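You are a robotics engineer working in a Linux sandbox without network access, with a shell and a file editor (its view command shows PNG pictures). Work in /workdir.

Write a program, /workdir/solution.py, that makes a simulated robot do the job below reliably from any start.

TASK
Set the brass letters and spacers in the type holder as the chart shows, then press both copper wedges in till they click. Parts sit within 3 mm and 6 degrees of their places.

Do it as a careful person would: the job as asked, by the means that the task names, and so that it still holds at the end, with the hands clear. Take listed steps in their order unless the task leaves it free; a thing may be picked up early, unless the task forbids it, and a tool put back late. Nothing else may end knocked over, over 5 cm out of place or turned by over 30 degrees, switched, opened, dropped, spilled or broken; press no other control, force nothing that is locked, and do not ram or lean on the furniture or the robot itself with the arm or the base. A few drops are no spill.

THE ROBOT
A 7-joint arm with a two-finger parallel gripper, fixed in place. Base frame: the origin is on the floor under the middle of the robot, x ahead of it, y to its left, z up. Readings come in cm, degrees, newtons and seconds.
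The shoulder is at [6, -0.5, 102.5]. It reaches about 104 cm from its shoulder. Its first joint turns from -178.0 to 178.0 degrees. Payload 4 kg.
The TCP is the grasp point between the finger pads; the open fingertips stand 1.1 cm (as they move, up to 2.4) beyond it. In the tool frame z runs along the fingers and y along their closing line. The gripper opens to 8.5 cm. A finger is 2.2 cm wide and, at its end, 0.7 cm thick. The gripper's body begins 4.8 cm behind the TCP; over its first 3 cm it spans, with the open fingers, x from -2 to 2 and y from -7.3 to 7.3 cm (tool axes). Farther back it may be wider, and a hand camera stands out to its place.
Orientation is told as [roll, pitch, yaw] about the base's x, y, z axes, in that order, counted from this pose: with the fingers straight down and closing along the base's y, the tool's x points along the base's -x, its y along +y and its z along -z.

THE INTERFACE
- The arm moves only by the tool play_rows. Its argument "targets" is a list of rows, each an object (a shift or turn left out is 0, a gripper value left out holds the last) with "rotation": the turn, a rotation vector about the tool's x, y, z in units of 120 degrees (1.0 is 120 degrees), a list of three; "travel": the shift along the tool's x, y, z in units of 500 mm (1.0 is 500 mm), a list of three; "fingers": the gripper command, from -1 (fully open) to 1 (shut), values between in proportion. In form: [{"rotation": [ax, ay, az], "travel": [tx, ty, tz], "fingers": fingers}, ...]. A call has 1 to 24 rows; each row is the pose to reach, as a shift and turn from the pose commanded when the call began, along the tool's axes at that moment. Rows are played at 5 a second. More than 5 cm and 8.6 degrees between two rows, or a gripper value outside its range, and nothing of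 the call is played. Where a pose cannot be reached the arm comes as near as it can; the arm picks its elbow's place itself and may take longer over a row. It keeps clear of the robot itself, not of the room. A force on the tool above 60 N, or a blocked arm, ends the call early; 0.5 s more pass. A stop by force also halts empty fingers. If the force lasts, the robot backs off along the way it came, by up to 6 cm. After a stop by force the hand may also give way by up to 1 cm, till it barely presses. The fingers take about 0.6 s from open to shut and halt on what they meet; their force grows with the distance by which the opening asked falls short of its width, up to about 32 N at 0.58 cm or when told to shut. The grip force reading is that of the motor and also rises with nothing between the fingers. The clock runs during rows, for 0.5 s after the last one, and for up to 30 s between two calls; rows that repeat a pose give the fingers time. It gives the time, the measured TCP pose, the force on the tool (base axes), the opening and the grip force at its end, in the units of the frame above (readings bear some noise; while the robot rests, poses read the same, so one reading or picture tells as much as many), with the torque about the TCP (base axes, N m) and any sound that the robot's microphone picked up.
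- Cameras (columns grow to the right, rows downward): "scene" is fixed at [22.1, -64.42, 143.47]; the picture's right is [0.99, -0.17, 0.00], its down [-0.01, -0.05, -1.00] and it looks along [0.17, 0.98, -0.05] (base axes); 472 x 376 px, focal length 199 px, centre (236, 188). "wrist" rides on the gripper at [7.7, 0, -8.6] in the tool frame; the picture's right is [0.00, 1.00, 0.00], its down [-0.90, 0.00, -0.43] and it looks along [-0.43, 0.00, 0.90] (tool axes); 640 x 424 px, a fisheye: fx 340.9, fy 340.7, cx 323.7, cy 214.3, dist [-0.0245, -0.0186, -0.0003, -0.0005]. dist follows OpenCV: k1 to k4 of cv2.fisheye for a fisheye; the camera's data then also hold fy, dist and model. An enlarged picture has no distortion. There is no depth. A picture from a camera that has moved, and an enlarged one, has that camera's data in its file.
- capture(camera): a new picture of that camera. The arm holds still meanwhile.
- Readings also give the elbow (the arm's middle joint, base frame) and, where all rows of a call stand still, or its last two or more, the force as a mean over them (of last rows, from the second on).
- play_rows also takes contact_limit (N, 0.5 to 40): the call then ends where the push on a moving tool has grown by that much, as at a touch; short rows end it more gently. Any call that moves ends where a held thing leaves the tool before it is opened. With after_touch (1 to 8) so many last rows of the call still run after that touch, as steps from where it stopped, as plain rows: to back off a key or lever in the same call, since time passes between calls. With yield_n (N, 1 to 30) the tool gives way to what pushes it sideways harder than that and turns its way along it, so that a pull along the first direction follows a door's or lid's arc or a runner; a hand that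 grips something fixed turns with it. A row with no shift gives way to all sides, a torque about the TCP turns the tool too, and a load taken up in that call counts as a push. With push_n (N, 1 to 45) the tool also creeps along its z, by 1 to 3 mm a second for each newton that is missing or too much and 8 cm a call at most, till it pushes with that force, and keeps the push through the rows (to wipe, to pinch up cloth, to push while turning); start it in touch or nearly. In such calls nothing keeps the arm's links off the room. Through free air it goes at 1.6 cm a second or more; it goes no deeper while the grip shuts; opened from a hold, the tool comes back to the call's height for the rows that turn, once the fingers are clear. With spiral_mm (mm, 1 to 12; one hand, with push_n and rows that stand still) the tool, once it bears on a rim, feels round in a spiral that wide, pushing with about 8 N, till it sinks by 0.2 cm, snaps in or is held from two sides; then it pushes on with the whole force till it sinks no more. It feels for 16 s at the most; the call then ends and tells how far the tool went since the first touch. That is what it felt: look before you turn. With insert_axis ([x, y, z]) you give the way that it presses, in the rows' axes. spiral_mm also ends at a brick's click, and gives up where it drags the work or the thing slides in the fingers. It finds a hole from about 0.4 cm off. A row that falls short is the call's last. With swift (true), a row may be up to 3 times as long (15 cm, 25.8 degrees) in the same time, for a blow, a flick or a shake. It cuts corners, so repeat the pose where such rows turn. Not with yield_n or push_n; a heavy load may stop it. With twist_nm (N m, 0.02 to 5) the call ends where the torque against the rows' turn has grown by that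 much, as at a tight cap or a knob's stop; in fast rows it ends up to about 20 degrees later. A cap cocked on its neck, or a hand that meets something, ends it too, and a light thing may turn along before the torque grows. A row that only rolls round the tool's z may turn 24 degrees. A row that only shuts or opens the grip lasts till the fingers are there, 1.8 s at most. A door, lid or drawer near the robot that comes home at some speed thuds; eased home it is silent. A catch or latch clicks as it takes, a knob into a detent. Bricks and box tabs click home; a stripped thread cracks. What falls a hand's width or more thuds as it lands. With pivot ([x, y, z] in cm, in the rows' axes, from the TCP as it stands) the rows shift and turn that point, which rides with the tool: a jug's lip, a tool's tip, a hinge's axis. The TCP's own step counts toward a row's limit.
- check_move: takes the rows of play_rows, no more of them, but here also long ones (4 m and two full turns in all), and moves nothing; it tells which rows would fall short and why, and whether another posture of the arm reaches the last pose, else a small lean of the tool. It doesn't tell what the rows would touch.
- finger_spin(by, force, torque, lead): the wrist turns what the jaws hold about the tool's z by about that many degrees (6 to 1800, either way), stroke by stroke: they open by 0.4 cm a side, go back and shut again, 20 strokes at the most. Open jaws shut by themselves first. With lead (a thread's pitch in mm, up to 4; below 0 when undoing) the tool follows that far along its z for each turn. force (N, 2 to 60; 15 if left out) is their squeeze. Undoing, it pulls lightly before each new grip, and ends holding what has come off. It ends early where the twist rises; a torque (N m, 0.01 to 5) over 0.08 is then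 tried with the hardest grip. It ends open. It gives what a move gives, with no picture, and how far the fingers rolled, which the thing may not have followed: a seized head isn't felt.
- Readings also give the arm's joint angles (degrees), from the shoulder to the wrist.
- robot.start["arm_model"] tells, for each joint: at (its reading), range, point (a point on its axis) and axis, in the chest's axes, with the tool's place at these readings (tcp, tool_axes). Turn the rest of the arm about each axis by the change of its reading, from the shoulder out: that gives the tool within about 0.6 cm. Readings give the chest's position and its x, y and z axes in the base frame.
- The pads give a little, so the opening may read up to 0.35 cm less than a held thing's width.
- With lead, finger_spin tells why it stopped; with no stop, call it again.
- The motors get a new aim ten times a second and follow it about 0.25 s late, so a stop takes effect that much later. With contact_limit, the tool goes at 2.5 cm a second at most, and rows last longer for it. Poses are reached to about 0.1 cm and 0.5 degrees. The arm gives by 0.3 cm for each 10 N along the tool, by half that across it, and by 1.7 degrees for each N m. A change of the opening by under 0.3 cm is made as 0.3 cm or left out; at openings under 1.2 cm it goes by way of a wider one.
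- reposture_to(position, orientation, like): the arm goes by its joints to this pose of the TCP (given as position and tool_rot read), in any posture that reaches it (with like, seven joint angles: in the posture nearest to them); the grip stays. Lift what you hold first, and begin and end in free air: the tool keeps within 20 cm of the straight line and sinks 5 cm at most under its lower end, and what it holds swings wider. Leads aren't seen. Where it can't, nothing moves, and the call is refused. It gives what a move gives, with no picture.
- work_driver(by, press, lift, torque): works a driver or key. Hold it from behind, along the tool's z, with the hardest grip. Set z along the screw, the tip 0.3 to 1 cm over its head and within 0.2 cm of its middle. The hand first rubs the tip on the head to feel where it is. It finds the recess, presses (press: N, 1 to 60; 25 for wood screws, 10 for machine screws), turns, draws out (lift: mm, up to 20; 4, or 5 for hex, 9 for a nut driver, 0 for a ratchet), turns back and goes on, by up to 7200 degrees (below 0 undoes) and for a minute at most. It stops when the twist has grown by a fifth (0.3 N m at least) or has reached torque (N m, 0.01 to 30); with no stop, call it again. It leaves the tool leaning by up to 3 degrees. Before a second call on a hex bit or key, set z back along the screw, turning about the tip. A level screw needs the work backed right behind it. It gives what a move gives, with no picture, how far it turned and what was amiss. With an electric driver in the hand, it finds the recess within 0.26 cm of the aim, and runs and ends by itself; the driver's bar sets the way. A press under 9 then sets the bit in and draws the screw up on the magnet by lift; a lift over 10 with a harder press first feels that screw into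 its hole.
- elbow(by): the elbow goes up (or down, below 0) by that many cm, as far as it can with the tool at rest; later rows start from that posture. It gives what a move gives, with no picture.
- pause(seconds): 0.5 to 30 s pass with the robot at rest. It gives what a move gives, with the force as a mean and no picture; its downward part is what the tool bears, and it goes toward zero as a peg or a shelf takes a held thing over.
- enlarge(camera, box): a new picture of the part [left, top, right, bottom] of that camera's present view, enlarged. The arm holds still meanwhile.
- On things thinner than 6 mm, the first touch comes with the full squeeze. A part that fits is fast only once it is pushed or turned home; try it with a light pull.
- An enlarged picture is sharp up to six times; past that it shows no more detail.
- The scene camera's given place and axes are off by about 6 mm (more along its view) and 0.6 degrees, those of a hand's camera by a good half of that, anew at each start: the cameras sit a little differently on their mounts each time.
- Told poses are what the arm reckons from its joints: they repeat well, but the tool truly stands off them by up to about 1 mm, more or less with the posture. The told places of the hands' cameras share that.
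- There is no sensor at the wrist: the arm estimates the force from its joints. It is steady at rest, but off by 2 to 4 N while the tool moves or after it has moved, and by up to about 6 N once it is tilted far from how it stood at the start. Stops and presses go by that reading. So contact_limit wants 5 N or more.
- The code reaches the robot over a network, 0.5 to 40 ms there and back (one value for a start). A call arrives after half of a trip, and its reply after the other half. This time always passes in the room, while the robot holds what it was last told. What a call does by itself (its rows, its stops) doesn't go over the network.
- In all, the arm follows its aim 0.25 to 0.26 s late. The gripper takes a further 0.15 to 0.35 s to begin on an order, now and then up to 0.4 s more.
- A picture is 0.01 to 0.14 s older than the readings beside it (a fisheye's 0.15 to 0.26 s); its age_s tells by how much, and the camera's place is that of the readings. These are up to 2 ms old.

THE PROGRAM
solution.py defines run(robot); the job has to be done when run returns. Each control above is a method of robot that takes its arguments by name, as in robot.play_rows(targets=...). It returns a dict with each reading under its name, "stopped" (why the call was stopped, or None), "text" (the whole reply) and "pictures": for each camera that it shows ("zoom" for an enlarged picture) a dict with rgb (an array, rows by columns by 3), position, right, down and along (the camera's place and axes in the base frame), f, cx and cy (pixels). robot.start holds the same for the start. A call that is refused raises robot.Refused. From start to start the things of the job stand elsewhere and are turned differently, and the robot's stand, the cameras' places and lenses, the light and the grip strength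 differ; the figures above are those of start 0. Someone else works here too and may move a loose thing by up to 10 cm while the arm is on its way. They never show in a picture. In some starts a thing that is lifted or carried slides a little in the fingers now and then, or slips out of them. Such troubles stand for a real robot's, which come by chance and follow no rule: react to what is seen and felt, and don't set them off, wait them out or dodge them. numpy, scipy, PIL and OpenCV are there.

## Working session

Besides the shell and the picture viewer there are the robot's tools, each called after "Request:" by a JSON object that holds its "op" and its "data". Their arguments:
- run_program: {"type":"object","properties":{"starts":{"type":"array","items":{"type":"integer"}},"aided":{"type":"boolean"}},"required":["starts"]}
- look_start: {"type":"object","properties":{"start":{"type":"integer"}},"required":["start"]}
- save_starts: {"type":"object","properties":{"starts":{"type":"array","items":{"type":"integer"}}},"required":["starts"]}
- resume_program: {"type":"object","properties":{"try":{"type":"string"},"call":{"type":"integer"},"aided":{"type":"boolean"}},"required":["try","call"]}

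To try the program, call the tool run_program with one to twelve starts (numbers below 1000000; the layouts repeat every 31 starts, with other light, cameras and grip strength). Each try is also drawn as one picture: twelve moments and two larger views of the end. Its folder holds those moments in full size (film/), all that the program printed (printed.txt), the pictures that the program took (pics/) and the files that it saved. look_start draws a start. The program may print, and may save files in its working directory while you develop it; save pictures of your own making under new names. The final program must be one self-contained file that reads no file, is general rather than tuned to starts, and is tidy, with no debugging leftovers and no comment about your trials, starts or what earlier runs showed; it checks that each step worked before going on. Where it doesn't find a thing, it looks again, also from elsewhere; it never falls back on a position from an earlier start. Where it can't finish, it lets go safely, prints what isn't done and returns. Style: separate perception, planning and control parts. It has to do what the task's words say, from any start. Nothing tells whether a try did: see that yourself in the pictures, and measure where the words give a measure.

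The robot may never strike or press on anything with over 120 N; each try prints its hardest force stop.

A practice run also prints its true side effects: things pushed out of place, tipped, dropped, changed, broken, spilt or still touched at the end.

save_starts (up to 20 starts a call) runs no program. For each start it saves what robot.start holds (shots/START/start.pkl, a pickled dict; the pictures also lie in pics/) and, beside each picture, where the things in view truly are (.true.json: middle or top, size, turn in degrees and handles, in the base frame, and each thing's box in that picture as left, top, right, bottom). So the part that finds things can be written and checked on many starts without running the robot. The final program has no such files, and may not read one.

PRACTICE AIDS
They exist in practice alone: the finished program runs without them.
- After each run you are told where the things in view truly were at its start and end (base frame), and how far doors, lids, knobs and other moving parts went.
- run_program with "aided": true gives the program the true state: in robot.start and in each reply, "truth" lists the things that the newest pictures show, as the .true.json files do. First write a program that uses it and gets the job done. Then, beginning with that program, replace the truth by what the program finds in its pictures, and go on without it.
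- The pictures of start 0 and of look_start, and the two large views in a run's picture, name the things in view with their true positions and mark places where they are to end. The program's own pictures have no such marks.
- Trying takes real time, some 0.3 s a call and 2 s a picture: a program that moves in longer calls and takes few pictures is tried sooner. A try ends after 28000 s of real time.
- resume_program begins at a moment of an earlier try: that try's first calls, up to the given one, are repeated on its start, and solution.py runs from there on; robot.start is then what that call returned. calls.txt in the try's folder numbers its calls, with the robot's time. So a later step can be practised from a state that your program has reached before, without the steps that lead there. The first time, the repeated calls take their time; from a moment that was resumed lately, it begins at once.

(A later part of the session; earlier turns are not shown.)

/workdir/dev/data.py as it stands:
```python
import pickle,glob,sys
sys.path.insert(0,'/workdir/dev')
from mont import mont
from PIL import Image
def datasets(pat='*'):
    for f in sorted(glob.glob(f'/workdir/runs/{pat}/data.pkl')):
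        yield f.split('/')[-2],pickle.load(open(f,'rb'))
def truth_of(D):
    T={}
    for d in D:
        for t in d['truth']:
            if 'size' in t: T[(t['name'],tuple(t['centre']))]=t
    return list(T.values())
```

Request:
{"op": "run_program", "data": {"starts": [404,405,407,409,411,413,414,415,418,426,430,431]}}

```text
start 404: the program ran to its end; ended at 886 s after 527 calls; force stops 0; side effects: none; picture: runs/031_start404/film.png
truly, at the start (base frame, cm): type holder middle [32.7, 45.5, 89.5], turned -42.0 degrees; spacer middle [12.1, 59.6, 90.0], turned -128.0 degrees; letter d block middle [27.2, 72.8, 89.7], turned 70.0 degrees; letter n block middle [40.6, 24.3, 89.7], turned 71.0 degrees; letter a block middle [5.8, 76.7, 89.7], turned -168.0 degrees; letter h block middle [36.6, 30.8, 89.7], turned -169.0 degrees; spacer middle [67.1, 30.3, 89.5], turned 23.0 degrees; spacer middle [53.7, 27.3, 90.0], turned 156.0 degrees; letter e block middle [5.8, 58.0, 89.7], turned -178.0 degrees; letter d block middle [60.3, 27.2, 90.2], turned -69.0 degrees; letter a block middle [27.2, 38.1, 89.7], turned -71.0 degrees; letter m block middle [18.1, 47.3, 89.7], turned -46.0 degrees; spacer middle [44.9, 44.2, 89.5], turned -21.0 degrees; copper wedge middle [-0.4, 69.4, 89.3], turned 38.0 degrees; copper wedge middle [31.7, 34.9, 89.3], turned -148.0 degrees; type tray middle [52.5, 27.0, 88.9], turned -45.0 degrees
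truly, at the end (base frame, cm): type holder middle [34.1, 42.8, 89.5], turned -42.0 degrees; spacer middle [34.7, 45.1, 90.5], turned 138.0 degrees; letter d block middle [29.6, 49.6, 90.7], turned -42.0 degrees; letter n block middle [30.8, 48.5, 90.7], turned -42.0 degrees; letter a block middle [29.1, 44.4, 90.7], turned -42.0 degrees; letter h block middle [33.6, 46.1, 90.7], turned 138.0 degrees; spacer middle [31.9, 41.9, 90.5], turned 138.0 degrees; spacer middle [25.7, 47.4, 90.5], turned 138.0 degrees; letter e block middle [26.7, 46.5, 90.7], turned -42.0 degrees; letter d block middle [27.8, 45.5, 90.7], turned -42.0 degrees; letter a block middle [32.3, 47.3, 90.7], turned -42.0 degrees; letter m block middle [30.6, 43.1, 90.7], turned -42.0 degrees; spacer middle [28.5, 50.6, 90.5], turned -42.0 degrees; copper wedge middle [33.1, 40.8, 90.5], turned 138.0 degrees; copper wedge middle [35.9, 44.0, 90.5], turned -41.0 degrees; letter o block middle [19.4, 60.3, 90.2], turned 133.0 degrees
Both rows are set and both wedges have clicked.

start 405: the program ran to its end; ended at 898 s after 535 calls; force stops 0; side effects: none; picture: runs/031_start405/film.png
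truly, at the start (base frame, cm): type holder middle [47.9, 37.6, 89.5], turned -45.0 degrees; spacer middle [31.7, 49.9, 90.0], turned 166.0 degrees; letter d block middle [46.0, 56.4, 89.7], turned -62.0 degrees; letter n block middle [59.2, 23.1, 90.2], turned 115.0 degrees; letter a block middle [23.5, 73.4, 89.7], turned 104.0 degrees; letter h block middle [51.8, 24.2, 89.7], turned 54.0 degrees; spacer middle [58.7, 28.3, 89.5], turned 42.0 degrees; spacer middle [68.7, 18.1, 90.0], turned -143.0 degrees; letter e block middle [16.5, 63.7, 89.7], turned -169.0 degrees; letter d block middle [84.1, 21.3, 89.7], turned -162.0 degrees; letter a block middle [27.4, 52.3, 90.2], turned 112.0 degrees; letter m block middle [32.7, 44.1, 89.7], turned 130.0 degrees; spacer middle [53.3, 42.7, 89.5], turned -56.0 degrees; copper wedge middle [38.2, 34.7, 89.3], turned -107.0 degrees; copper wedge middle [54.0, 17.4, 89.3], turned 46.0 degrees; letter o block middle [33.6, 53.3, 90.2], turned 133.0 degrees
truly, at the end (base frame, cm): type holder middle [47.9, 37.7, 89.5], turned -45.0 degrees; spacer middle [48.7, 39.9, 90.5], turned -45.0 degrees; letter d block middle [43.9, 44.7, 90.7], turned -45.0 degrees; letter n block middle [45.1, 43.6, 90.7], turned 135.0 degrees; letter a block middle [43.0, 39.5, 90.7], turned -45.0 degrees; letter h block middle [47.7, 41.0, 90.7], turned -45.0 degrees; spacer middle [39.8, 42.7, 90.5], turned -45.0 degrees; spacer middle [45.7, 36.8, 90.5], turned 135.0 degrees; letter e block middle [40.8, 41.7, 90.7], turned -45.0 degrees; letter d block middle [41.8, 40.7, 90.7], turned -45.0 degrees; letter a block middle [46.4, 42.2, 90.7], turned -45.0 degrees; letter m block middle [44.5, 38.1, 90.7], turned -45.0 degrees; spacer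 middle [42.8, 45.7, 90.5], turned -45.0 degrees; copper wedge middle [49.9, 38.8, 90.5], turned 135.0 degrees; copper wedge middle [46.8, 35.7, 90.5], turned -45.0 degrees; letter o block middle [33.6, 53.3, 90.2], turned 133.0 degrees
truly, parts that move: gauge lift key slides from 0 (shut) to 16 (open) mm: -0 at the start, -0 to -0 on the way, -0 at the end; gauge foot slides from 0 (shut) to 16 (open) mm: -0 at the start, -0 to -0 on the way, -0 at the end; top drawer slides from 0 (shut) to 475 (open) mm: 0 at the start, 0 to 0 on the way, 0 at the end; lever punch ram slides from 0 (shut) to 36 (open) mm: -0 at the start, -0 to -0 on the way, -0 at the end; temperature dial turns from 0 (shut) to 120 (open) degrees: 0 at the start, 0 to 0 on the way, 0 at the end; hot stamping press ram slides from 0 (shut) to 65 (open) mm: -0 at the start, -0 to -0 on the way, -0 at the end; burnishing wheel turns from 0 (shut) to 360 (open) degrees: 0 at the start, 0 to 0 on the way, 0 at the end; second drawer slides from 0 (shut) to 475 (open) mm: 0 at the start, 0 to 0 on the way, 0 at the end
Both rows are set and both wedges have clicked.

start 407: the program ran to its end; ended at 896 s after 518 calls; force stops 0; side effects: none; picture: runs/031_start407/film.png
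truly, at the start (base frame, cm): type holder middle [28.7, 37.5, 89.5], turned -29.0 degrees; letter h block middle [28.6, 23.7, 89.7], turned 163.0 degrees; spacer middle [41.9, 24.3, 90.0], turned 163.0 degrees; spacer middle [46.4, 11.2, 90.0], turned -112.0 degrees; letter d block middle [24.3, 28.0, 89.7], turned 65.0 degrees; spacer middle [60.6, 25.0, 89.5], turned 8.0 degrees; copper wedge middle [18.0, 32.7, 89.3], turned 58.0 degrees; copper wedge middle [46.2, 17.3, 89.8], turned 146.0 degrees; type tray middle [45.4, 19.9, 88.9], turned -45.0 degrees; letter l block middle [44.8, 27.2, 90.2], turned -49.0 degrees
truly, at the end (base frame, cm): type holder middle [25.8, 41.7, 89.5], turned -31.0 degrees; spacer middle [26.1, 44.0, 90.5], turned 149.0 degrees; letter d block middle [19.1, 43.1, 90.7], turned -31.0 degrees; letter n block middle [21.6, 46.7, 90.7], turned 149.0 degrees; letter a block middle [20.6, 42.3, 90.7], turned -31.0 degrees; letter h block middle [24.8, 44.8, 90.7], turned 149.0 degrees; spacer middle [18.9, 48.3, 90.5], turned -31.0 degrees; spacer middle [16.7, 44.6, 90.5], turned -31.0 degrees; letter e block middle [17.9, 43.9, 90.7], turned -31.0 degrees; letter d block middle [20.2, 47.5, 90.7], turned -31.0 degrees; letter a block middle [23.2, 45.7, 90.7], turned -31.0 degrees; letter m block middle [22.4, 41.2, 90.7], turned -31.0 degrees; spacer middle [23.9, 40.3, 90.5], turned 149.0 degrees; copper wedge middle [27.4, 43.2, 90.5], turned 149.0 degrees; copper wedge middle [25.2, 39.5, 90.5], turned -31.0 degrees; letter o block middle [12.0, 52.2, 90.2], turned 134.0 degrees
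truly, parts that move: gauge lift key slides from 0 (shut) to 16 (open) mm: -0 at the start, -0 to -0 on the way, -0 at the end; gauge foot slides from 0 (shut) to 16 (open) mm: -0 at the start, -0 to -0 on the way, -0 at the end; top drawer slides from 0 (shut) to 475 (open) mm: 0 at the start, 0 to 0 on the way, 0 at the end; lever punch ram slides from 0 (shut) to 36 (open) mm: -0 at the start, -0 to -0 on the way, -0 at the end; lever punch lever turns from 0 (shut) to 90 (open) degrees: -0 at the start, -0 to -0 on the way, -0 at the end; hot press switch turns from 0 (shut) to 50 (open) degrees: -0 at the start, -0 to -0 on the way, -0 at the end; temperature dial turns from 0 (shut) to 120 (open) degrees: 0 at the start, 0 to 0 on the way, 0 at the end; second drawer slides from 0 (shut) to 475 (open) mm: 0 at the start, 0 to 0 on the way, 0 at the end
Both rows are set and both wedges have clicked.

start 409: the program ran to its end; ended at 895 s after 521 calls; force stops 0; side effects: none; picture: runs/031_start409/film.png
truly, at the start (base frame, cm): type holder middle [37.3, 34.1, 89.5], turned -45.0 degrees; spacer middle [21.9, 36.9, 89.5], turned -44.0 degrees; letter d block middle [7.1, 50.3, 89.7], turned 120.0 degrees; letter n block middle [51.3, 27.5, 89.7], turned 148.0 degrees; letter a block middle [27.9, 64.5, 89.7], turned -96.0 degrees; letter h block middle [53.2, 10.7, 90.2], turned -152.0 degrees; spacer middle [57.8, 8.0, 90.0], turned -66.0 degrees; spacer middle [58.2, 21.2, 90.0], turned -76.0 degrees; letter e block middle [33.9, 54.1, 89.7], turned 38.0 degrees; letter d block middle [32.1, 29.1, 89.7], turned 137.0 degrees; letter a block middle [34.5, 25.9, 89.7], turned 86.0 degrees; letter m block middle [34.6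, 59.7, 89.7], turned -46.0 degrees; spacer middle [29.0, 30.9, 89.5], turned 96.0 degrees; copper wedge middle [25.8, 42.2, 89.3], turned -156.0 degrees; copper wedge middle [58.5, 1.5, 89.3], turned 6.0 degrees; letter o block middle [23.0, 49.7, 90.2], turned 133.0 degrees
truly, at the end (base frame, cm): type holder middle [37.3, 34.1, 89.5], turned -45.0 degrees; spacer middle [38.1, 36.3, 90.5], turned -45.0 degrees; letter d block middle [31.2, 37.2, 90.7], turned -45.0 degrees; letter n block middle [34.4, 40.0, 90.7], turned 135.0 degrees; letter a block middle [32.4, 36.0, 90.7], turned -45.0 degrees; letter h block middle [37.0, 37.4, 90.7], turned 135.0 degrees; spacer middle [35.1, 33.3, 90.5], turned -45.0 degrees; spacer middle [29.2, 39.2, 90.5], turned -45.0 degrees; letter e block middle [30.2, 38.2, 90.7], turned -45.0 degrees; letter d block middle [33.3, 41.2, 90.7], turned -45.0 degrees; letter a block middle [35.8, 38.7, 90.7], turned -45.0 degrees; letter m block middle [33.9, 34.5, 90.7], turned -45.0 degrees; spacer middle [32.3, 42.2, 90.5], turned -45.0 degrees; copper wedge middle [39.3, 35.2, 90.5], turned 135.0 degrees; copper wedge middle [36.2, 32.2, 90.5], turned 135.0 degrees; letter o block middle [23.0, 49.7, 90.2], turned 133.0 degrees
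Both rows are set and both wedges have clicked.

start 411: the program ran to its end; ended at 943 s after 568 calls; force stops 0; side effects: none; picture: runs/031_start411/film.png
truly, at the start (base frame, cm): type holder middle [36.3, 33.1, 89.5], turned -46.0 degrees; spacer middle [19.5, 69.5, 89.5], turned -149.0 degrees; letter d block middle [8.6, 65.5, 89.7], turned -136.0 degrees; letter n block middle [50.8, 6.4, 89.7], turned 2.0 degrees; letter a block middle [29.6, 59.6, 89.7], turned -126.0 degrees; letter h block middle [65.1, 7.8, 89.7], turned 99.0 degrees; spacer middle [57.6, 16.8, 90.0], turned 21.0 degrees; spacer middle [58.7, 21.1, 90.0], turned 48.0 degrees; letter e block middle [38.3, 54.3, 89.7], turned 123.0 degrees; letter d block middle [73.8, 17.9, 89.7], turned -88.0 degrees; letter a block middle [19.6, 54.5, 90.2], turned -153.0 degrees; letter m block middle [15.8, 51.9, 90.2], turned -35.0 degrees; spacer middle [38.0, 20.8, 89.5], turned -41.0 degrees; copper wedge middle [34.4, 47.2, 89.3], turned 61.0 degrees; copper wedge middle [50.8, 21.4, 89.8], turned -116.0 degrees; letter l block middle [55.4, 23.7, 90.2], turned -49.0 degrees
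truly, at the end (base frame, cm): type holder middle [35.5, 30.3, 89.5], turned -46.0 degrees; spacer middle [27.5, 35.4, 90.5], turned -46.0 degrees; letter d block middle [31.5, 37.4, 90.7], turned -46.0 degrees; letter n block middle [32.7, 36.2, 90.7], turned -46.0 degrees; letter a block middle [30.6, 32.2, 90.7], turned -46.0 degrees; letter h block middle [35.3, 33.6, 90.7], turned 134.0 degrees; spacer middle [36.3, 32.5, 90.5], turned -46.0 degrees; spacer middle [30.5, 38.4, 90.5], turned -46.0 degrees; letter e block middle [28.4, 34.4, 90.7], turned -46.0 degrees; letter d block middle [29.4, 33.4, 90.7], turned -46.0 degrees; letter a block middle [34.0, 34.9, 90.7], turned -46.0 degrees; letter m block middle [32.0, 30.7, 90.7], turned -46.0 degrees; spacer middle [33.3, 29.5, 90.5], turned -46.0 degrees; copper wedge middle [37.4, 31.4, 90.5], turned 134.0 degrees; copper wedge middle [34.4, 28.4, 90.5], turned -47.0 degrees; letter o block middle [23.0, 49.7, 90.2], turned 133.0 degrees
truly, parts that move: gauge lift key slides from 0 (shut) to 16 (open) mm: -0 at the start, -0 to -0 on the way, -0 at the end; gauge foot slides from 0 (shut) to 16 (open) mm: -0 at the start, -0 to -0 on the way, -0 at the end; top drawer slides from 0 (shut) to 475 (open) mm: 0 at the start, 0 to 0 on the way, 0 at the end; lever punch ram slides from 0 (shut) to 36 (open) mm: -0 at the start, -0 to -0 on the way, -0 at the end; temperature dial turns from 0 (shut) to 120 (open) degrees: 0 at the start, 0 to 0 on the way, 0 at the end
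Both rows are set and both wedges have clicked.

start 413: the program ran to its end; ended at 986 s after 576 calls; force stops 0; side effects: none; picture: runs/031_start413/film.png
truly, at the start (base frame, cm): type holder middle [36.3, 44.6, 89.5], turned -44.0 degrees; spacer middle [13.4, 64.2, 90.0], turned 172.0 degrees; letter d block middle [28.3, 58.5, 89.7], turned -136.0 degrees; letter n block middle [47.2, 26.9, 90.2], turned 137.0 degrees; letter a block middle [-2.4, 67.6, 89.7], turned 157.0 degrees; letter h block middle [51.0, 12.7, 89.7], turned 139.0 degrees; spacer middle [34.4, 34.0, 89.5], turned 129.0 degrees; spacer middle [58.3, 21.2, 90.0], turned 73.0 degrees; letter e block middle [4.2, 78.4, 89.7], turned -4.0 degrees; letter d block middle [19.8, 47.4, 89.7], turned -15.0 degrees; letter a block middle [20.8, 80.4, 89.7], turned 63.0 degrees; letter m block middle [34.5, 65.8, 89.7], turned 173.0 degrees; spacer middle [70.5, 27.6, 89.5], turned 45.0 degrees; copper wedge middle [24.5, 54.4, 89.3], turned -173.0 degrees; copper wedge middle [67.7, 31.2, 89.3], turned -73.0 degrees; type tray middle [52.5, 27.0, 88.9], turned -45.0 degrees
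truly, at the end (base frame, cm): type holder middle [36.3, 44.6, 89.5], turned -44.0 degrees; spacer middle [37.0, 46.8, 90.5], turned 136.0 degrees; letter d block middle [32.1, 51.6, 90.7], turned -44.0 degrees; letter n block middle [33.3, 50.4, 90.7], turned 136.0 degrees; letter a block middle [31.3, 46.4, 90.7], turned -44.0 degrees; letter h block middle [36.0, 47.9, 90.7], turned 136.0 degrees; spacer middle [31.1, 52.6, 90.5], turned 136.0 degrees; spacer middle [34.1, 43.7, 90.5], turned 136.0 degrees; letter e block middle [29.1, 48.6, 90.7], turned -44.0 degrees; letter d block middle [30.1, 47.6, 90.7], turned -44.0 degrees; letter a block middle [34.6, 49.1, 90.7], turned -44.0 degrees; letter m block middle [32.8, 44.9, 90.7], turned -44.0 degrees; spacer middle [28.1, 49.5, 90.5], turned 136.0 degrees; copper wedge middle [38.2, 45.7, 90.5], turned 136.0 degrees; copper wedge middle [35.2, 42.6, 90.5], turned 136.0 degrees; setting chart middle [52.6, 49.8, 94.1], turned -45.0 degrees
truly, parts that move: hot stamping press lever turns from 0 (shut) to 90 (open) degrees: -0 at the start, -0 to -0 on the way, -0 at the end; hot stamping press ram slides from 0 (shut) to 65 (open) mm: -0 at the start, -0 to -0 on the way, -0 at the end; gauge lift key slides from 0 (shut) to 16 (open) mm: -0 at the start, -0 to -0 on the way, -0 at the end; gauge foot slides from 0 (shut) to 16 (open) mm: -0 at the start, -0 to -0 on the way, -0 at the end; top drawer slides from 0 (shut) to 475 (open) mm: 0 at the start, 0 to 0 on the way, 0 at the end; lever punch ram slides from 0 (shut) to 36 (open) mm: -0 at the start, -0 to -0 on the way, -0 at the end; temperature dial turns from 0 (shut) to 120 (open) degrees: 0 at the start, 0 to 0 on the way, 0 at the end; hot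 press switch turns from 0 (shut) to 50 (open) degrees: -0 at the start, -0 to -0 on the way, -0 at the end
Both rows are set and both wedges have clicked.

start 414: the program ran to its end; ended at 916 s after 555 calls; force stops 0; side effects: none; picture: runs/031_start414/film.png
truly, at the start (base frame, cm): type holder middle [30.7, 49.4, 89.5], turned -40.0 degrees; spacer middle [11.8, 67.0, 90.0], turned -171.0 degrees; letter d block middle [-3.3, 76.5, 89.7], turned -40.0 degrees; letter n block middle [43.3, 41.5, 89.7], turned 34.0 degrees; letter a block middle [13.6, 60.7, 90.2], turned -160.0 degrees; letter h block middle [29.4, 37.2, 89.7], turned 8.0 degrees; spacer middle [18.7, 46.2, 89.5], turned 90.0 degrees; spacer middle [55.0, 28.2, 90.0], turned -125.0 degrees; letter e block middle [18.5, 79.5, 89.7], turned -139.0 degrees; letter d block middle [51.7, 31.0, 90.2], turned 45.0 degrees; letter a block middle [16.1, 51.8, 89.7], turned -17.0 degrees; letter m block middle [23.0, 74.4, 89.7], turned -164.0 degrees; spacer middle [64.1, 31.2, 89.5], turned -64.0 degrees; copper wedge middle [4.4, 69.5, 89.8], turned -98.0 degrees; copper wedge middle [41.8, 30.3, 89.8], turned 114.0 degrees; letter o block middle [15.9, 63.9, 90.2], turned 133.0 degrees
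truly, at the end (base frame, cm): type holder middle [30.7, 49.5, 89.5], turned -40.0 degrees; spacer middle [31.3, 51.7, 90.5], turned 140.0 degrees; letter d block middle [24.3, 52.0, 90.7], turned -40.0 degrees; letter n block middle [27.3, 55.1, 90.7], turned -40.0 degrees; letter a block middle [25.7, 50.9, 90.7], turned -40.0 degrees; letter h block middle [30.2, 52.7, 90.7], turned -40.0 degrees; spacer middle [25.0, 57.1, 90.5], turned -40.0 degrees; spacer middle [22.2, 53.8, 90.5], turned 140.0 degrees; letter e block middle [23.2, 52.9, 90.7], turned -40.0 degrees; letter d block middle [26.1, 56.2, 90.7], turned -40.0 degrees; letter a block middle [28.8, 53.9, 90.7], turned -40.0 degrees; letter m block middle [27.2, 49.6, 90.7], turned -40.0 degrees; spacer middle [28.5, 48.5, 90.5], turned -40.0 degrees; copper wedge middle [29.7, 47.4, 90.5], turned 140.0 degrees; copper wedge middle [32.5, 50.7, 90.5], turned -40.0 degrees; letter o block middle [15.9, 63.9, 90.2], turned 133.0 degrees
truly, parts that move: gauge lift key slides from 0 (shut) to 16 (open) mm: -0 at the start, -0 to -0 on the way, -0 at the end; gauge foot slides from 0 (shut) to 16 (open) mm: -0 at the start, -0 to -0 on the way, -0 at the end; top drawer slides from 0 (shut) to 475 (open) mm: 0 at the start, 0 to 0 on the way, 0 at the end; burnishing wheel turns from 0 (shut) to 360 (open) degrees: 0 at the start, 0 to 0 on the way, 0 at the end; hot stamping press ram slides from 0 (shut) to 65 (open) mm: -0 at the start, -0 to -0 on the way, -0 at the end; hot stamping press lever turns from 0 (shut) to 90 (open) degrees: -0 at the start, -0 to -0 on the way, -0 at the end; second drawer slides from 0 (shut) to 475 (open) mm: 0 at the start, 0 to 0 on the way, 0 at the end; lever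 punch ram slides from 0 (shut) to 36 (open) mm: -0 at the start, -0 to -0 on the way, -0 at the end
Both rows are set and both wedges have clicked.

start 415: the program ran to its end; ended at 1153 s after 654 calls; force stops 0; side effects: none; picture: runs/031_start415/film.png
truly, at the start (base frame, cm): type holder middle [37.3, 48.2, 89.5], turned -45.0 degrees; spacer middle [29.3, 73.6, 89.5], turned -71.0 degrees; letter d block middle [14.8, 73.4, 90.2], turned -176.0 degrees; letter n block middle [48.8, 40.2, 89.7], turned 169.0 degrees; letter a block middle [23.6, 51.0, 89.7], turned -163.0 degrees; letter h block middle [57.9, 15.7, 89.7], turned -115.0 degrees; spacer middle [66.0, 29.3, 90.0], turned -68.0 degrees; spacer middle [70.2, 32.7, 89.5], turned -63.0 degrees; letter e block middle [11.9, 78.3, 89.7], turned 174.0 degrees; letter d block middle [60.3, 25.0, 90.2], turned 137.0 degrees; letter a block middle [6.3, 64.8, 89.7], turned -179.0 degrees; letter m block middle [51.7, 44.5, 89.7], turned -72.0 degrees; spacer middle [26.9, 46.8, 89.5], turned -106.0 degrees; copper wedge middle [20.2, 66.7, 89.8], turned 72.0 degrees; copper wedge middle [41.2, 54.6, 89.3], turned 154.0 degrees; type tray middle [56.0, 30.6, 88.9], turned -45.0 degrees
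truly, at the end (base frame, cm): type holder middle [37.3, 48.3, 89.5], turned -45.0 degrees; spacer middle [38.1, 50.5, 90.5], turned -45.0 degrees; letter d block middle [33.3, 55.3, 90.7], turned -45.0 degrees; letter n block middle [34.5, 54.2, 90.7], turned 135.0 degrees; letter a block middle [35.8, 52.9, 90.7], turned -45.0 degrees; letter h block middle [37.0, 51.6, 90.7], turned -45.0 degrees; spacer middle [29.2, 53.3, 90.5], turned -45.0 degrees; spacer middle [35.1, 47.5, 90.5], turned -45.0 degrees; letter e block middle [30.2, 52.3, 90.7], turned -45.0 degrees; letter d block middle [31.2, 51.3, 90.7], turned -45.0 degrees; letter a block middle [32.4, 50.1, 90.7], turned -45.0 degrees; letter m block middle [33.9, 48.7, 90.7], turned -45.0 degrees; spacer middle [32.3, 56.4, 90.5], turned 135.0 degrees; copper wedge middle [36.2, 46.3, 90.5], turned 135.0 degrees; copper wedge middle [39.3, 49.4, 90.5], turned -45.0 degrees; letter o block middle [23.0, 63.9, 90.2], turned 133.0 degrees
truly, parts that move: gauge lift key slides from 0 (shut) to 16 (open) mm: -0 at the start, -0 to -0 on the way, -0 at the end; gauge foot slides from 0 (shut) to 16 (open) mm: -0 at the start, -0 to -0 on the way, -0 at the end; top drawer slides from 0 (shut) to 475 (open) mm: 0 at the start, 0 to 0 on the way, 0 at the end; temperature dial turns from 0 (shut) to 120 (open) degrees: 0 at the start, 0 to 0 on the way, 0 at the end; hot stamping press ram slides from 0 (shut) to 65 (open) mm: -0 at the start, -0 to -0 on the way, -0 at the end; burnisher switch turns from 0 (shut) to 50 (open) degrees: -0 at the start, -0 to -0 on the way, -0 at the end; lever punch ram slides from 0 (shut) to 36 (open) mm: -0 at the start, -0 to -0 on the way, -0 at the end
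Both rows are set and both wedges have clicked.

start 418: the program ran to its end; ended at 842 s after 507 calls; force stops 0; side effects: none; picture: runs/031_start418/film.png
truly, at the start (base frame, cm): type holder middle [38.7, 40.1, 89.5], turned -45.0 degrees; spacer middle [30.3, 66.6, 89.5], turned 108.0 degrees; letter d block middle [6.5, 57.2, 89.7], turned -137.0 degrees; letter n block middle [67.3, 25.4, 89.7], turned 109.0 degrees; letter a block middle [14.6, 58.3, 90.2], turned 109.0 degrees; letter h block middle [57.9, 25.1, 90.2], turned 84.0 degrees; spacer middle [28.8, 39.1, 89.5], turned -147.0 degrees; spacer middle [65.2, 14.8, 89.5], turned -57.0 degrees; letter e block middle [13.0, 51.0, 89.7], turned -144.0 degrees; letter a block middle [50.3, 39.3, 89.7], turned -142.0 degrees; letter m block middle [27.8, 50.6, 89.7], turned -160.0 degrees; spacer middle [54.8, 18.8, 90.0], turned 108.0 degrees; copper wedge middle [33.3, 55.6, 89.3], turned 135.0 degrees; copper wedge middle [30.2, 34.6, 89.3], turned 10.0 degrees; letter o block middle [23.0, 56.8, 90.2], turned 133.0 degrees; letter l block middle [55.4, 30.8, 90.2], turned -49.0 degrees
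truly, at the end (base frame, cm): type holder middle [38.7, 40.1, 89.5], turned -45.0 degrees; spacer middle [39.5, 42.3, 90.5], turned -45.0 degrees; letter d block middle [34.7, 47.2, 90.7], turned -45.0 degrees; letter n block middle [35.8, 46.0, 90.7], turned 135.0 degrees; letter a block middle [33.8, 42.0, 90.7], turned -45.0 degrees; letter h block middle [38.5, 43.5, 90.7], turned 135.0 degrees; spacer middle [33.6, 48.2, 90.5], turned 135.0 degrees; spacer middle [36.5, 39.3, 90.5], turned -45.0 degrees; letter e block middle [31.6, 44.2, 90.7], turned -45.0 degrees; letter d block middle [32.6, 43.2, 90.7], turned -45.0 degrees; letter a block middle [37.2, 44.7, 90.7], turned -45.0 degrees; letter m block middle [35.3, 40.5, 90.7], turned -45.0 degrees; spacer middle [30.6, 45.2, 90.5], turned 135.0 degrees; copper wedge middle [37.6, 38.2, 90.5], turned 135.0 degrees; copper wedge middle [40.6, 41.2, 90.5], turned 135.0 degrees; letter o block middle [23.0, 56.8, 90.2], turned 133.0 degrees
truly, parts that move: hot stamping press lever turns from 0 (shut) to 90 (open) degrees: -0 at the start, -0 to -0 on the way, -0 at the end; gauge lift key slides from 0 (shut) to 16 (open) mm: -0 at the start, -0 to -0 on the way, -0 at the end; gauge foot slides from 0 (shut) to 16 (open) mm: -0 at the start, -0 to -0 on the way, -0 at the end; top drawer slides from 0 (shut) to 475 (open) mm: 0 at the start, 0 to 0 on the way, 0 at the end; lever punch ram slides from 0 (shut) to 36 (open) mm: -0 at the start, -0 to -0 on the way, -0 at the end; hot stamping press ram slides from 0 (shut) to 65 (open) mm: -0 at the start, -0 to -0 on the way, -0 at the end; burnishing wheel turns from 0 (shut) to 360 (open) degrees: 0 at the start, 0 to 0 on the way, 0 at the end;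 temperature dial turns from 0 (shut) to 120 (open) degrees: 0 at the start, 0 to 0 on the way, 0 at the end
Both rows are set and both wedges have clicked.

start 426: the program ran to its end; ended at 903 s after 525 calls; force stops 0; side effects: none; picture: runs/031_start426/film.png
truly, at the start (base frame, cm): type holder middle [33.8, 44.7, 89.5], turned -45.0 degrees; spacer middle [17.2, 56.1, 90.0], turned -122.0 degrees; letter d block middle [33.6, 64.5, 89.7], turned -130.0 degrees; letter n block middle [37.7, 30.4, 89.7], turned -25.0 degrees; letter a block middle [11.1, 53.4, 89.7], turned 80.0 degrees; letter h block middle [56.9, 25.0, 90.2], turned 147.0 degrees; spacer middle [67.6, 27.9, 89.5], turned 84.0 degrees; spacer middle [44.7, 36.5, 89.5], turned -67.0 degrees; letter e block middle [30.6, 59.6, 89.7], turned -138.0 degrees; letter d block middle [42.5, 22.0, 89.7], turned -67.0 degrees; letter a block middle [15.8, 66.5, 90.2], turned 117.0 degrees; letter m block middle [3.1, 63.2, 89.7], turned -30.0 degrees; spacer middle [38.3, 49.8, 89.5], turned 22.0 degrees; copper wedge middle [7.1, 65.9, 89.8], turned -148.0 degrees; copper wedge middle [43.0, 27.8, 89.8], turned -176.0 degrees; type tray middle [52.5, 27.0, 88.9], turned -45.0 degrees
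truly, at the end (base frame, cm): type holder middle [33.8, 44.7, 89.5], turned -45.0 degrees; spacer middle [28.7, 52.8, 90.5], turned 135.0 degrees; letter d block middle [29.7, 51.8, 90.7], turned -45.0 degrees; letter n block middle [30.9, 50.6, 90.7], turned -45.0 degrees; letter a block middle [32.3, 49.3, 90.7], turned -45.0 degrees; letter h block middle [33.5, 48.0, 90.7], turned 135.0 degrees; spacer middle [31.5, 43.9, 90.5], turned 135.0 degrees; spacer middle [25.7, 49.8, 90.5], turned -45.0 degrees; letter e block middle [26.6, 48.8, 90.7], turned -45.0 degrees; letter d block middle [27.7, 47.8, 90.7], turned -45.0 degrees; letter a block middle [28.9, 46.6, 90.7], turned -45.0 degrees; letter m block middle [30.3, 45.1, 90.7], turned -45.0 degrees; spacer middle [34.6, 46.9, 90.5], turned -45.0 degrees; copper wedge middle [32.7, 42.8, 90.5], turned 134.0 degrees; copper wedge middle [35.7, 45.8, 90.5], turned -45.0 degrees; letter o block middle [20.5, 60.3, 90.2], turned 134.0 degrees
truly, parts that move: gauge lift key slides from 0 (shut) to 16 (open) mm: -0 at the start, -0 to -0 on the way, -0 at the end; top drawer slides from 0 (shut) to 475 (open) mm: 0 at the start, 0 to 0 on the way, 0 at the end; gauge foot slides from 0 (shut) to 16 (open) mm: -0 at the start, -0 to -0 on the way, -0 at the end; burnisher switch turns from 0 (shut) to 50 (open) degrees: -0 at the start, -0 to -0 on the way, -0 at the end
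Both rows are set and both wedges have clicked.

start 430: the program ran to its end; ended at 875 s after 531 calls; force stops 0; side effects: none; picture: runs/031_start430/film.png
truly, at the start (base frame, cm): type holder middle [42.5, 29.6, 89.5], turned 126.0 degrees; spacer middle [29.0, 58.2, 89.5], turned -46.0 degrees; letter d block middle [40.9, 49.8, 89.7], turned 114.0 degrees; letter n block middle [57.4, 12.3, 90.2], turned -79.0 degrees; letter a block middle [35.1, 56.0, 89.7], turned -40.0 degrees; letter h block middle [57.1, 1.8, 89.7], turned -118.0 degrees; spacer middle [59.0, 7.6, 90.0], turned 112.0 degrees; spacer middle [44.1, 15.2, 89.5], turned 107.0 degrees; letter d block middle [74.4, 15.1, 89.7], turned -21.0 degrees; letter a block middle [30.8, 38.1, 89.7], turned 56.0 degrees; letter m block middle [35.1, 43.1, 89.7], turned -153.0 degrees; spacer middle [52.0, 16.1, 90.0], turned -125.0 degrees; copper wedge middle [26.8, 35.1, 89.3], turned 106.0 degrees; copper wedge middle [34.6, 23.3, 89.3], turned 13.0 degrees; type tray middle [59.5, 12.9, 88.9], turned -45.0 degrees; letter l block middle [58.9, 20.2, 90.2], turned -49.0 degrees
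truly, at the end (base frame, cm): type holder middle [42.5, 29.7, 89.5], turned 126.0 degrees; spacer middle [44.8, 30.1, 90.5], turned -54.0 degrees; letter d block middle [45.3, 22.0, 90.7], turned 126.0 degrees; letter n block middle [44.3, 23.4, 90.7], turned -54.0 degrees; letter a block middle [47.0, 27.0, 90.7], turned 126.0 degrees; letter h block middle [42.2, 26.4, 90.7], turned -54.0 degrees; spacer middle [49.6, 23.4, 90.5], turned 126.0 degrees; spacer middle [46.2, 20.8, 90.5], turned 126.0 degrees; letter e block middle [48.9, 24.5, 90.7], turned 126.0 degrees; letter d block middle [48.0, 25.6, 90.7], turned 126.0 degrees; letter a block middle [43.3, 24.9, 90.7], turned 126.0 degrees; letter m block middle [45.8, 28.7, 90.7], turned 126.0 degrees; spacer middle [41.3, 27.6, 90.5], turned -54.0 degrees; copper wedge middle [43.9, 31.4, 90.5], turned 125.0 degrees; copper wedge middle [40.4, 28.9, 90.5], turned -55.0 degrees; letter l block middle [58.9, 20.2, 90.2], turned -49.0 degrees
truly, parts that move: gauge lift key slides from 0 (shut) to 16 (open) mm: -0 at the start, -0 to -0 on the way, -0 at the end; gauge foot slides from 0 (shut) to 16 (open) mm: -0 at the start, -0 to -0 on the way, -0 at the end; top drawer slides from 0 (shut) to 475 (open) mm: 0 at the start, 0 to 0 on the way, 0 at the end; burnisher switch turns from 0 (shut) to 50 (open) degrees: -0 at the start, -0 to -0 on the way, -0 at the end; burnishing wheel turns from 0 (shut) to 360 (open) degrees: 0 at the start, 0 to 0 on the way, 0 at the end; hot stamping press ram slides from 0 (shut) to 65 (open) mm: -0 at the start, -0 to -0 on the way, -0 at the end
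Both rows are set and both wedges have clicked.

start 431: the program ran to its end; ended at 991 s after 583 calls; force stops 0; side effects: none; picture: runs/031_start431/film.png
truly, at the start (base frame, cm): type holder middle [32.9, 49.2, 89.5], turned -48.0 degrees; spacer middle [18.2, 82.5, 89.5], turned 112.0 degrees; letter d block middle [1.4, 77.9, 89.7], turned -86.0 degrees; letter n block middle [48.0, 16.4, 89.7], turned 165.0 degrees; letter a block middle [25.8, 73.7, 89.7], turned -105.0 degrees; letter h block middle [38.7, 25.3, 89.7], turned 12.0 degrees; spacer middle [34.9, 34.4, 89.5], turned 144.0 degrees; spacer middle [42.7, 32.1, 90.0], turned 142.0 degrees; letter e block middle [6.3, 82.0, 89.7], turned -51.0 degrees; letter d block middle [32.6, 38.9, 89.7], turned 79.0 degrees; letter a block middle [5.0, 61.2, 89.7], turned 70.0 degrees; letter m block middle [1.0, 63.7, 89.7], turned 141.0 degrees; spacer middle [65.5, 31.6, 89.5], turned 85.0 degrees; copper wedge middle [21.9, 48.8, 89.3], turned 50.0 degrees; copper wedge middle [44.4, 20.1, 89.3], turned -53.0 degrees; letter o block middle [15.9, 63.9, 90.2], turned 133.0 degrees
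truly, at the end (base frame, cm): type holder middle [32.9, 49.3, 89.5], turned -47.0 degrees; spacer middle [25.1, 54.6, 90.5], turned 133.0 degrees; letter d block middle [26.9, 52.6, 90.7], turned -47.0 degrees; letter n block middle [30.3, 55.3, 90.7], turned 133.0 degrees; letter a block middle [31.6, 53.9, 90.7], turned -47.0 degrees; letter h block middle [32.8, 52.6, 90.7], turned -47.0 degrees; spacer middle [28.2, 57.6, 90.5], turned 133.0 degrees; spacer middle [33.8, 51.4, 90.5], turned 133.0 degrees; letter e block middle [26.0, 53.6, 90.7], turned -47.0 degrees; letter d block middle [29.2, 56.5, 90.7], turned -47.0 degrees; letter a block middle [28.1, 51.3, 90.7], turned -47.0 degrees; letter m block middle [29.5, 49.8, 90.7], turned -47.0 degrees; spacer middle [30.7, 48.6, 90.5], turned 133.0 degrees; copper wedge middle [34.9, 50.3, 90.5], turned 133.0 degrees; copper wedge middle [31.8, 47.4, 90.5], turned -47.0 degrees; setting chart middle [49.1, 53.3, 94.1], turned -45.0 degrees
truly, parts that move: gauge foot slides from 0 (shut) to 16 (open) mm: -0 at the start, -0 to -0 on the way, -0 at the end
Both rows are set and both wedges have clicked.
```

```bash
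cd /workdir && cmp solution.py tmp/cand_v3.py && echo same && wc -l solution.py && cat dev/events.py && echo ------- && cat dev/where.py && echo ------ && cat dev/measure.py && ls runs | tail -15 && ls runs/031_start404
```

```text
same
2517 solution.py
import glob,json,sys,numpy as np
for run in sorted(glob.glob('runs/02[45]_start*')):
    F=sorted([f for f in glob.glob(run+'/pics/*.json') if 'scene' not in f and 'true' not in f],key=lambda f:int(f.split('/')[-1].split('_')[0]))
    P=[(int(f.split('/')[-1].split('_')[0]),'zoom' in f,json.load(open(f))) for f in F]
    first=next(i for i,(n,z,j) in enumerate(P) if not z and j['position'][2]-88.5<23)
    wide=[(n,round(j['position'][2]-88.5)) for n,z,j in P[first:] if not z and j['position'][2]-88.5>24]
    slid=[P[i][0] for i in range(first,len(P)-2) if all(p[1] for p in P[i:i+3]) and P[i+1][0]==P[i][0]+1 and np.linalg.norm(np.subtract(P[i+2][2]['position'][:2],P[i][2]['position'][:2]))<1 and P[i+2][2]['f']>1.5*P[i][2]['f']]
    print(run,'wide looks',wide,'regrips',slid)
-------
exec(open('/workdir/dev/lib.py').read())
import json
def pics_of(run):
    for f in sorted(glob.glob(f'/workdir/runs/{run}/pics/*.json')):
        if 'scene' in f: continue
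        j=json.load(open(f)); j['rgb']=np.array(Image.open(f[:-4]+'png').convert('RGB'))
        yield f.split('/')[-1][:-5],View.of_picture(j,[])
if __name__=='__main__':
    run=sys.argv[1]; p=np.array(eval(sys.argv[2]),float); half=float(sys.argv[3]); ims=[]
    for n,v in pics_of(run):
        fr=Pose.level(p,-45)
        rgb,pts=v.rectify(fr,(half,half),75/half)
        sh=v.shows(pts)
        if sh.mean()>0.6:
            im=np.clip(rgb*sh[...,None],0,255).astype(np.uint8)[::-1].copy(); cv2.putText(im,'%s z%.0f'%(n[:5],v.camera.p[2]-88.5),(2,12),0,0.4,(0,0,255),1); ims.append(im)
    print(len(ims)); save(ims[:40],10)
------
import numpy as np,sys
W=dict(s=1.4,w=1.6,A=1.95,D=1.5,E=1.35,H=1.65,M=2.1,N=1.8); slots=[]
for row,y in (('sDNAHsw',2.1525),('sEDAMsw',-2.1525)):
    e=-5.715
    for k in row: slots.append((k,e+W[k]/2,y)); e+=W[k]
for line in open(sys.argv[1]):
    h,*P=line.strip().split('|'); n,x,y,a=map(float,h.split()); c,s=np.cos(np.radians(a)),np.sin(np.radians(a)); used=set(); dm=am=0
    for p in P:
        k,px,py,pa=p.split(); dx,dy=float(px)-x,float(py)-y; l=np.array([c*dx+s*dy+4.25,-s*dx+c*dy])
        d,i=min((np.hypot(*(l-sl[1:])),i) for i,sl in enumerate(slots) if sl[0]==k); used.add(i)
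        per=180 if k in 'swHN' else 360; dm=max(dm,d); am=max(am,abs((float(pa)-a+per/2)%per-per/2))
    print(int(n),'slots',len(used),'worst mm %.1f'%(dm*10),'worst deg',am)
029_start41
030_start33
030_start39
031_start404
031_start405
031_start407
031_start409
031_start411
031_start413
031_start414
031_start415
031_start418
031_start426
031_start430
031_start431
calls.txt
film
film.png
pics
printed.txt
solution.py
```

```bash
cd /workdir && for d in runs/031_start*; do echo "== $d"; cat $d/printed.txt | tail -8; wc -l $d/calls.txt; done
```

```text
== runs/031_start404
Both rows are set and both wedges have clicked.
527 runs/031_start404/calls.txt
== runs/031_start405
Both rows are set and both wedges have clicked.
535 runs/031_start405/calls.txt
== runs/031_start407
Both rows are set and both wedges have clicked.
518 runs/031_start407/calls.txt
== runs/031_start409
Both rows are set and both wedges have clicked.
521 runs/031_start409/calls.txt
== runs/031_start411
Both rows are set and both wedges have clicked.
568 runs/031_start411/calls.txt
== runs/031_start413
Both rows are set and both wedges have clicked.
576 runs/031_start413/calls.txt
== runs/031_start414
Both rows are set and both wedges have clicked.
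555 runs/031_start414/calls.txt
== runs/031_start415
Both rows are set and both wedges have clicked.
654 runs/031_start415/calls.txt
== runs/031_start418
Both rows are set and both wedges have clicked.
507 runs/031_start418/calls.txt
== runs/031_start426
Both rows are set and both wedges have clicked.
525 runs/031_start426/calls.txt
== runs/031_start430
Both rows are set and both wedges have clicked.
531 runs/031_start430/calls.txt
== runs/031_start431
Both rows are set and both wedges have clicked.
583 runs/031_start431/calls.txt
```

```bash
cd /workdir && sed -i "s#runs/02\[45\]_start\*#runs/031_start*#" dev/events.py && python3 dev/events.py; head -30 runs/031_start415/calls.txt | cut -c1-300; grep -il "thud" runs/031_start*/calls.txt; grep -ic "click" runs/031_start*/calls.txt; cmp runs/031_start404/solution.py solution.py && echo same-as-run
```

```text
runs/031_start404 wide looks [] regrips []
runs/031_start405 wide looks [] regrips []
runs/031_start407 wide looks [] regrips []
runs/031_start409 wide looks [] regrips []
runs/031_start411 wide looks [] regrips []
runs/031_start413 wide looks [(527, 30)] regrips []
runs/031_start414 wide looks [(295, 30)] regrips []
runs/031_start415 wide looks [(589, 30), (598, 30), (616, 30), (654, 30)] regrips []
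runs/031_start418 wide looks [] regrips []
runs/031_start426 wide looks [] regrips []
runs/031_start430 wide looks [] regrips []
runs/031_start431 wide looks [(197, 30), (357, 30)] regrips []
1 7.2 s reposture_to
2 7.2 s capture
3 11.0 s play_rows
4 11.0 s enlarge
5 16.2 s play_rows
6 16.2 s enlarge
7 19.4 s play_rows
8 19.4 s enlarge
9 22.5 s play_rows
10 22.5 s enlarge
11 25.2 s play_rows
12 25.3 s enlarge
13 28.4 s play_rows
14 28.4 s enlarge
15 31.6 s play_rows
16 31.6 s enlarge
17 45.4 s play_rows
18 47.7 s play_rows
19 47.7 s enlarge
20 49.3 s play_rows
21 52.5 s play_rows
22 54.2 s play_rows
23 55.3 s play_rows
24 64.2 s play_rows
25 68.7 s play_rows
26 68.7 s capture
27 68.8 s enlarge
28 71.7 s play_rows
29 71.7 s capture
30 73.8 s play_rows
runs/031_start404/calls.txt:0
runs/031_start405/calls.txt:0
runs/031_start407/calls.txt:0
runs/031_start409/calls.txt:0
runs/031_start411/calls.txt:0
runs/031_start413/calls.txt:0
runs/031_start414/calls.txt:0
runs/031_start415/calls.txt:0
runs/031_start418/calls.txt:0
runs/031_start426/calls.txt:0
runs/031_start430/calls.txt:0
runs/031_start431/calls.txt:0
same-as-run
```

View /workdir/runs/031_start407/film.png

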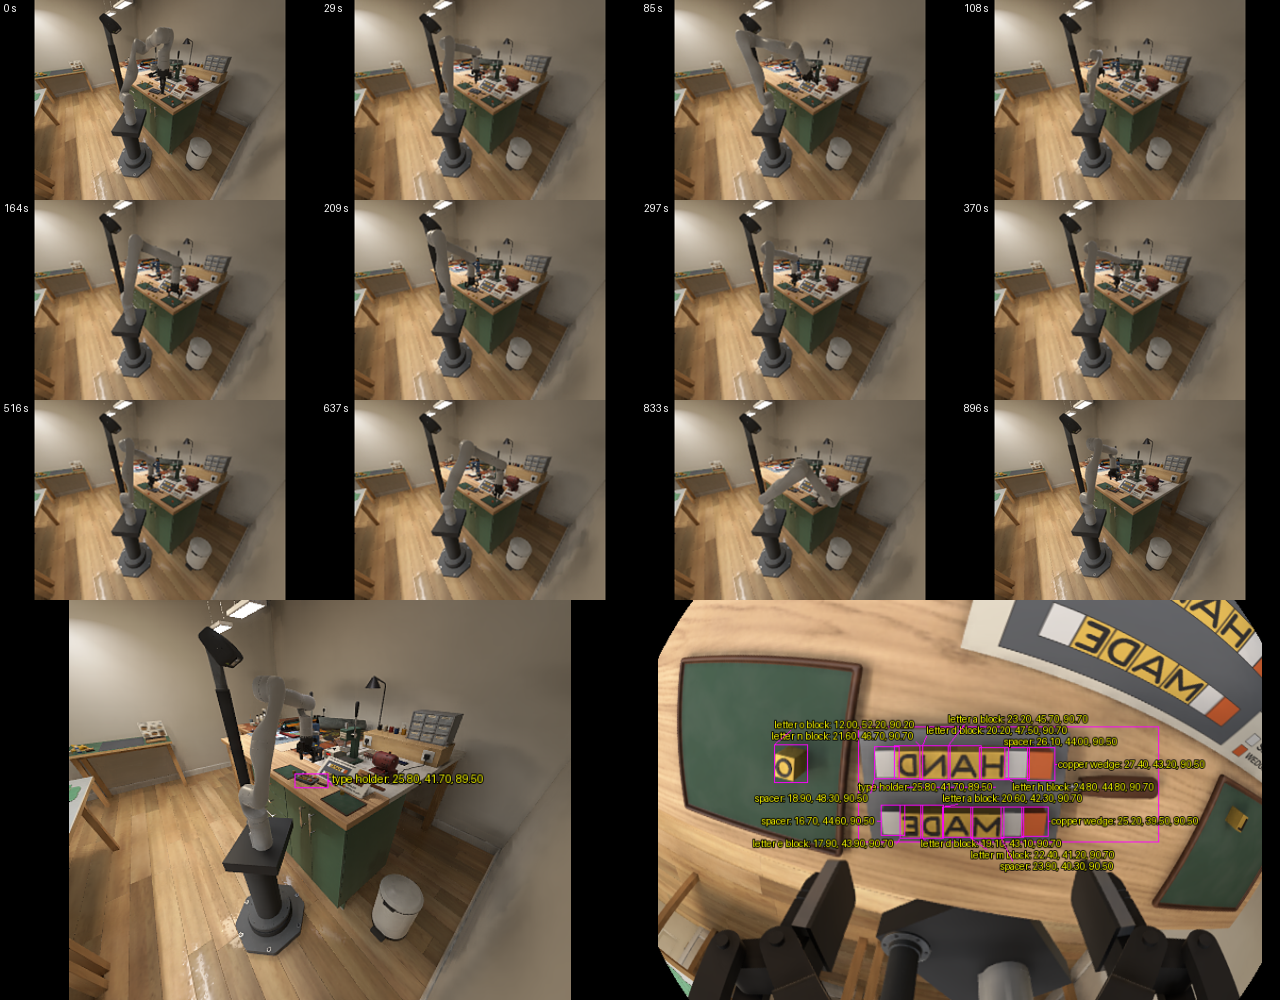

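```bash
cd /workdir && python3 dev/where.py 031_start407 "(25.0,42.5,89.5)" 14 && cp tmp/m.png tmp/m407.png; sed -n 1,40p dev/lib.py; ls runs/031_start407/pics | head -30
```

```text
24
import sys,glob,pickle; sys.path.insert(0,'/workdir/dev')
from data import *
import numpy as np; np.set_printoptions(suppress=True,precision=3,linewidth=160)
exec(''.join(open(f).read() for f in sorted(glob.glob('/workdir/src/*.py'))+['/workdir/dev/trace.py']))
R0=np.diag([-1.,1,-1])
def tool_of(d): return Pose(np.array(d['position']),Rotation.from_euler('xyz',d['tool_rot'],degrees=True).as_matrix()@R0)
ERRS=pickle.load(open('/workdir/tmp/errs_free.pkl','rb'))
ZOFF={'010_start37':.2,'010_start35':-.18,'010_start42':-.1}
def view_of(name,d,cal=True):
    t=tool_of(d); v=View.of_picture(d['pic'],finger_screens(t,d['width']))
    return v.remounted(t,ERRS[name]) if cal else v
def true_holder(D):
    h=[t for t in truth_of(D) if t['name']=='type holder'][0]
    H=Pose.level(h['centre'],h['yaw']); return Pose(H([-4.25,0,1]),H.R)
def save(ims,cols,f='/workdir/tmp/m.png'): Image.fromarray(mont([np.clip(i,0,255).astype(np.uint8) for i in ims],cols)).save(f)
def draw(img,view,outline,pose,col=(0,255,0),hidden=()):
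    m,px,sp,n=edge_pieces(view,outline,pose,hidden)
    for p,s in zip(px,sp): cv2.line(img,tuple(((p-s*.6)*16).astype(int)),tuple(((p+s*.6)*16).astype(int)),col,1,cv2.LINE_AA,4)
def load_pics(run):
    P=pickle.load(open(f'/workdir/runs/{run}/pics.pkl','rb'))
    def get(n):
        d=P[n-1]; pic=dict(d['pic']); pic['rgb']=cv2.imdecode(pic['rgb'],1); tool=Pose(*d['tool'])
        v=View.of_picture(pic,finger_screens(tool,d['width']-.1)).remounted(tool,d['error']); v.tool=tool; return v
    return get
import re
def scout_of(run):
    get=load_pics(run); L=open(f'/workdir/runs/{run}/log.txt').read().split('\n')
    cal=[l for l in L if '] cal ' in l][-1]; n=[float(x) for x in re.findall(r'-?\d+\.?\d*(?:e-?\d+)?',cal.split('] cal')[1])]
    holder=Pose.level(n[6:9],n[9])
    p0=int(re.search(r'p(\d+)',[l for l in L if '] chart' in l][0]).group(1))
    pal=Palette(get(1)); chart=find_chart(get(p0-1),pal); chart=fit_chart(get(p0),chart)[0]
    sc=Scout.__new__(Scout); sc.bench=Bench(holder,chart); sc.palette=pal
    return sc,get,L
000_scene.json
000_scene.png
000_wrist.json
000_wrist.png
003_wrist.json
003_wrist.png
005_zoom.json
005_zoom.png
008_zoom.json
008_zoom.png
010_zoom.json
010_zoom.png
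013_zoom.json
013_zoom.png
015_zoom.json
015_zoom.png
018_zoom.json
018_zoom.png
020_zoom.json
020_zoom.png
024_zoom.json
024_zoom.png
027_wrist.json
027_wrist.png
029_zoom.json
029_zoom.png
039_wrist.json
039_wrist.png
040_zoom.json
040_zoom.png
```

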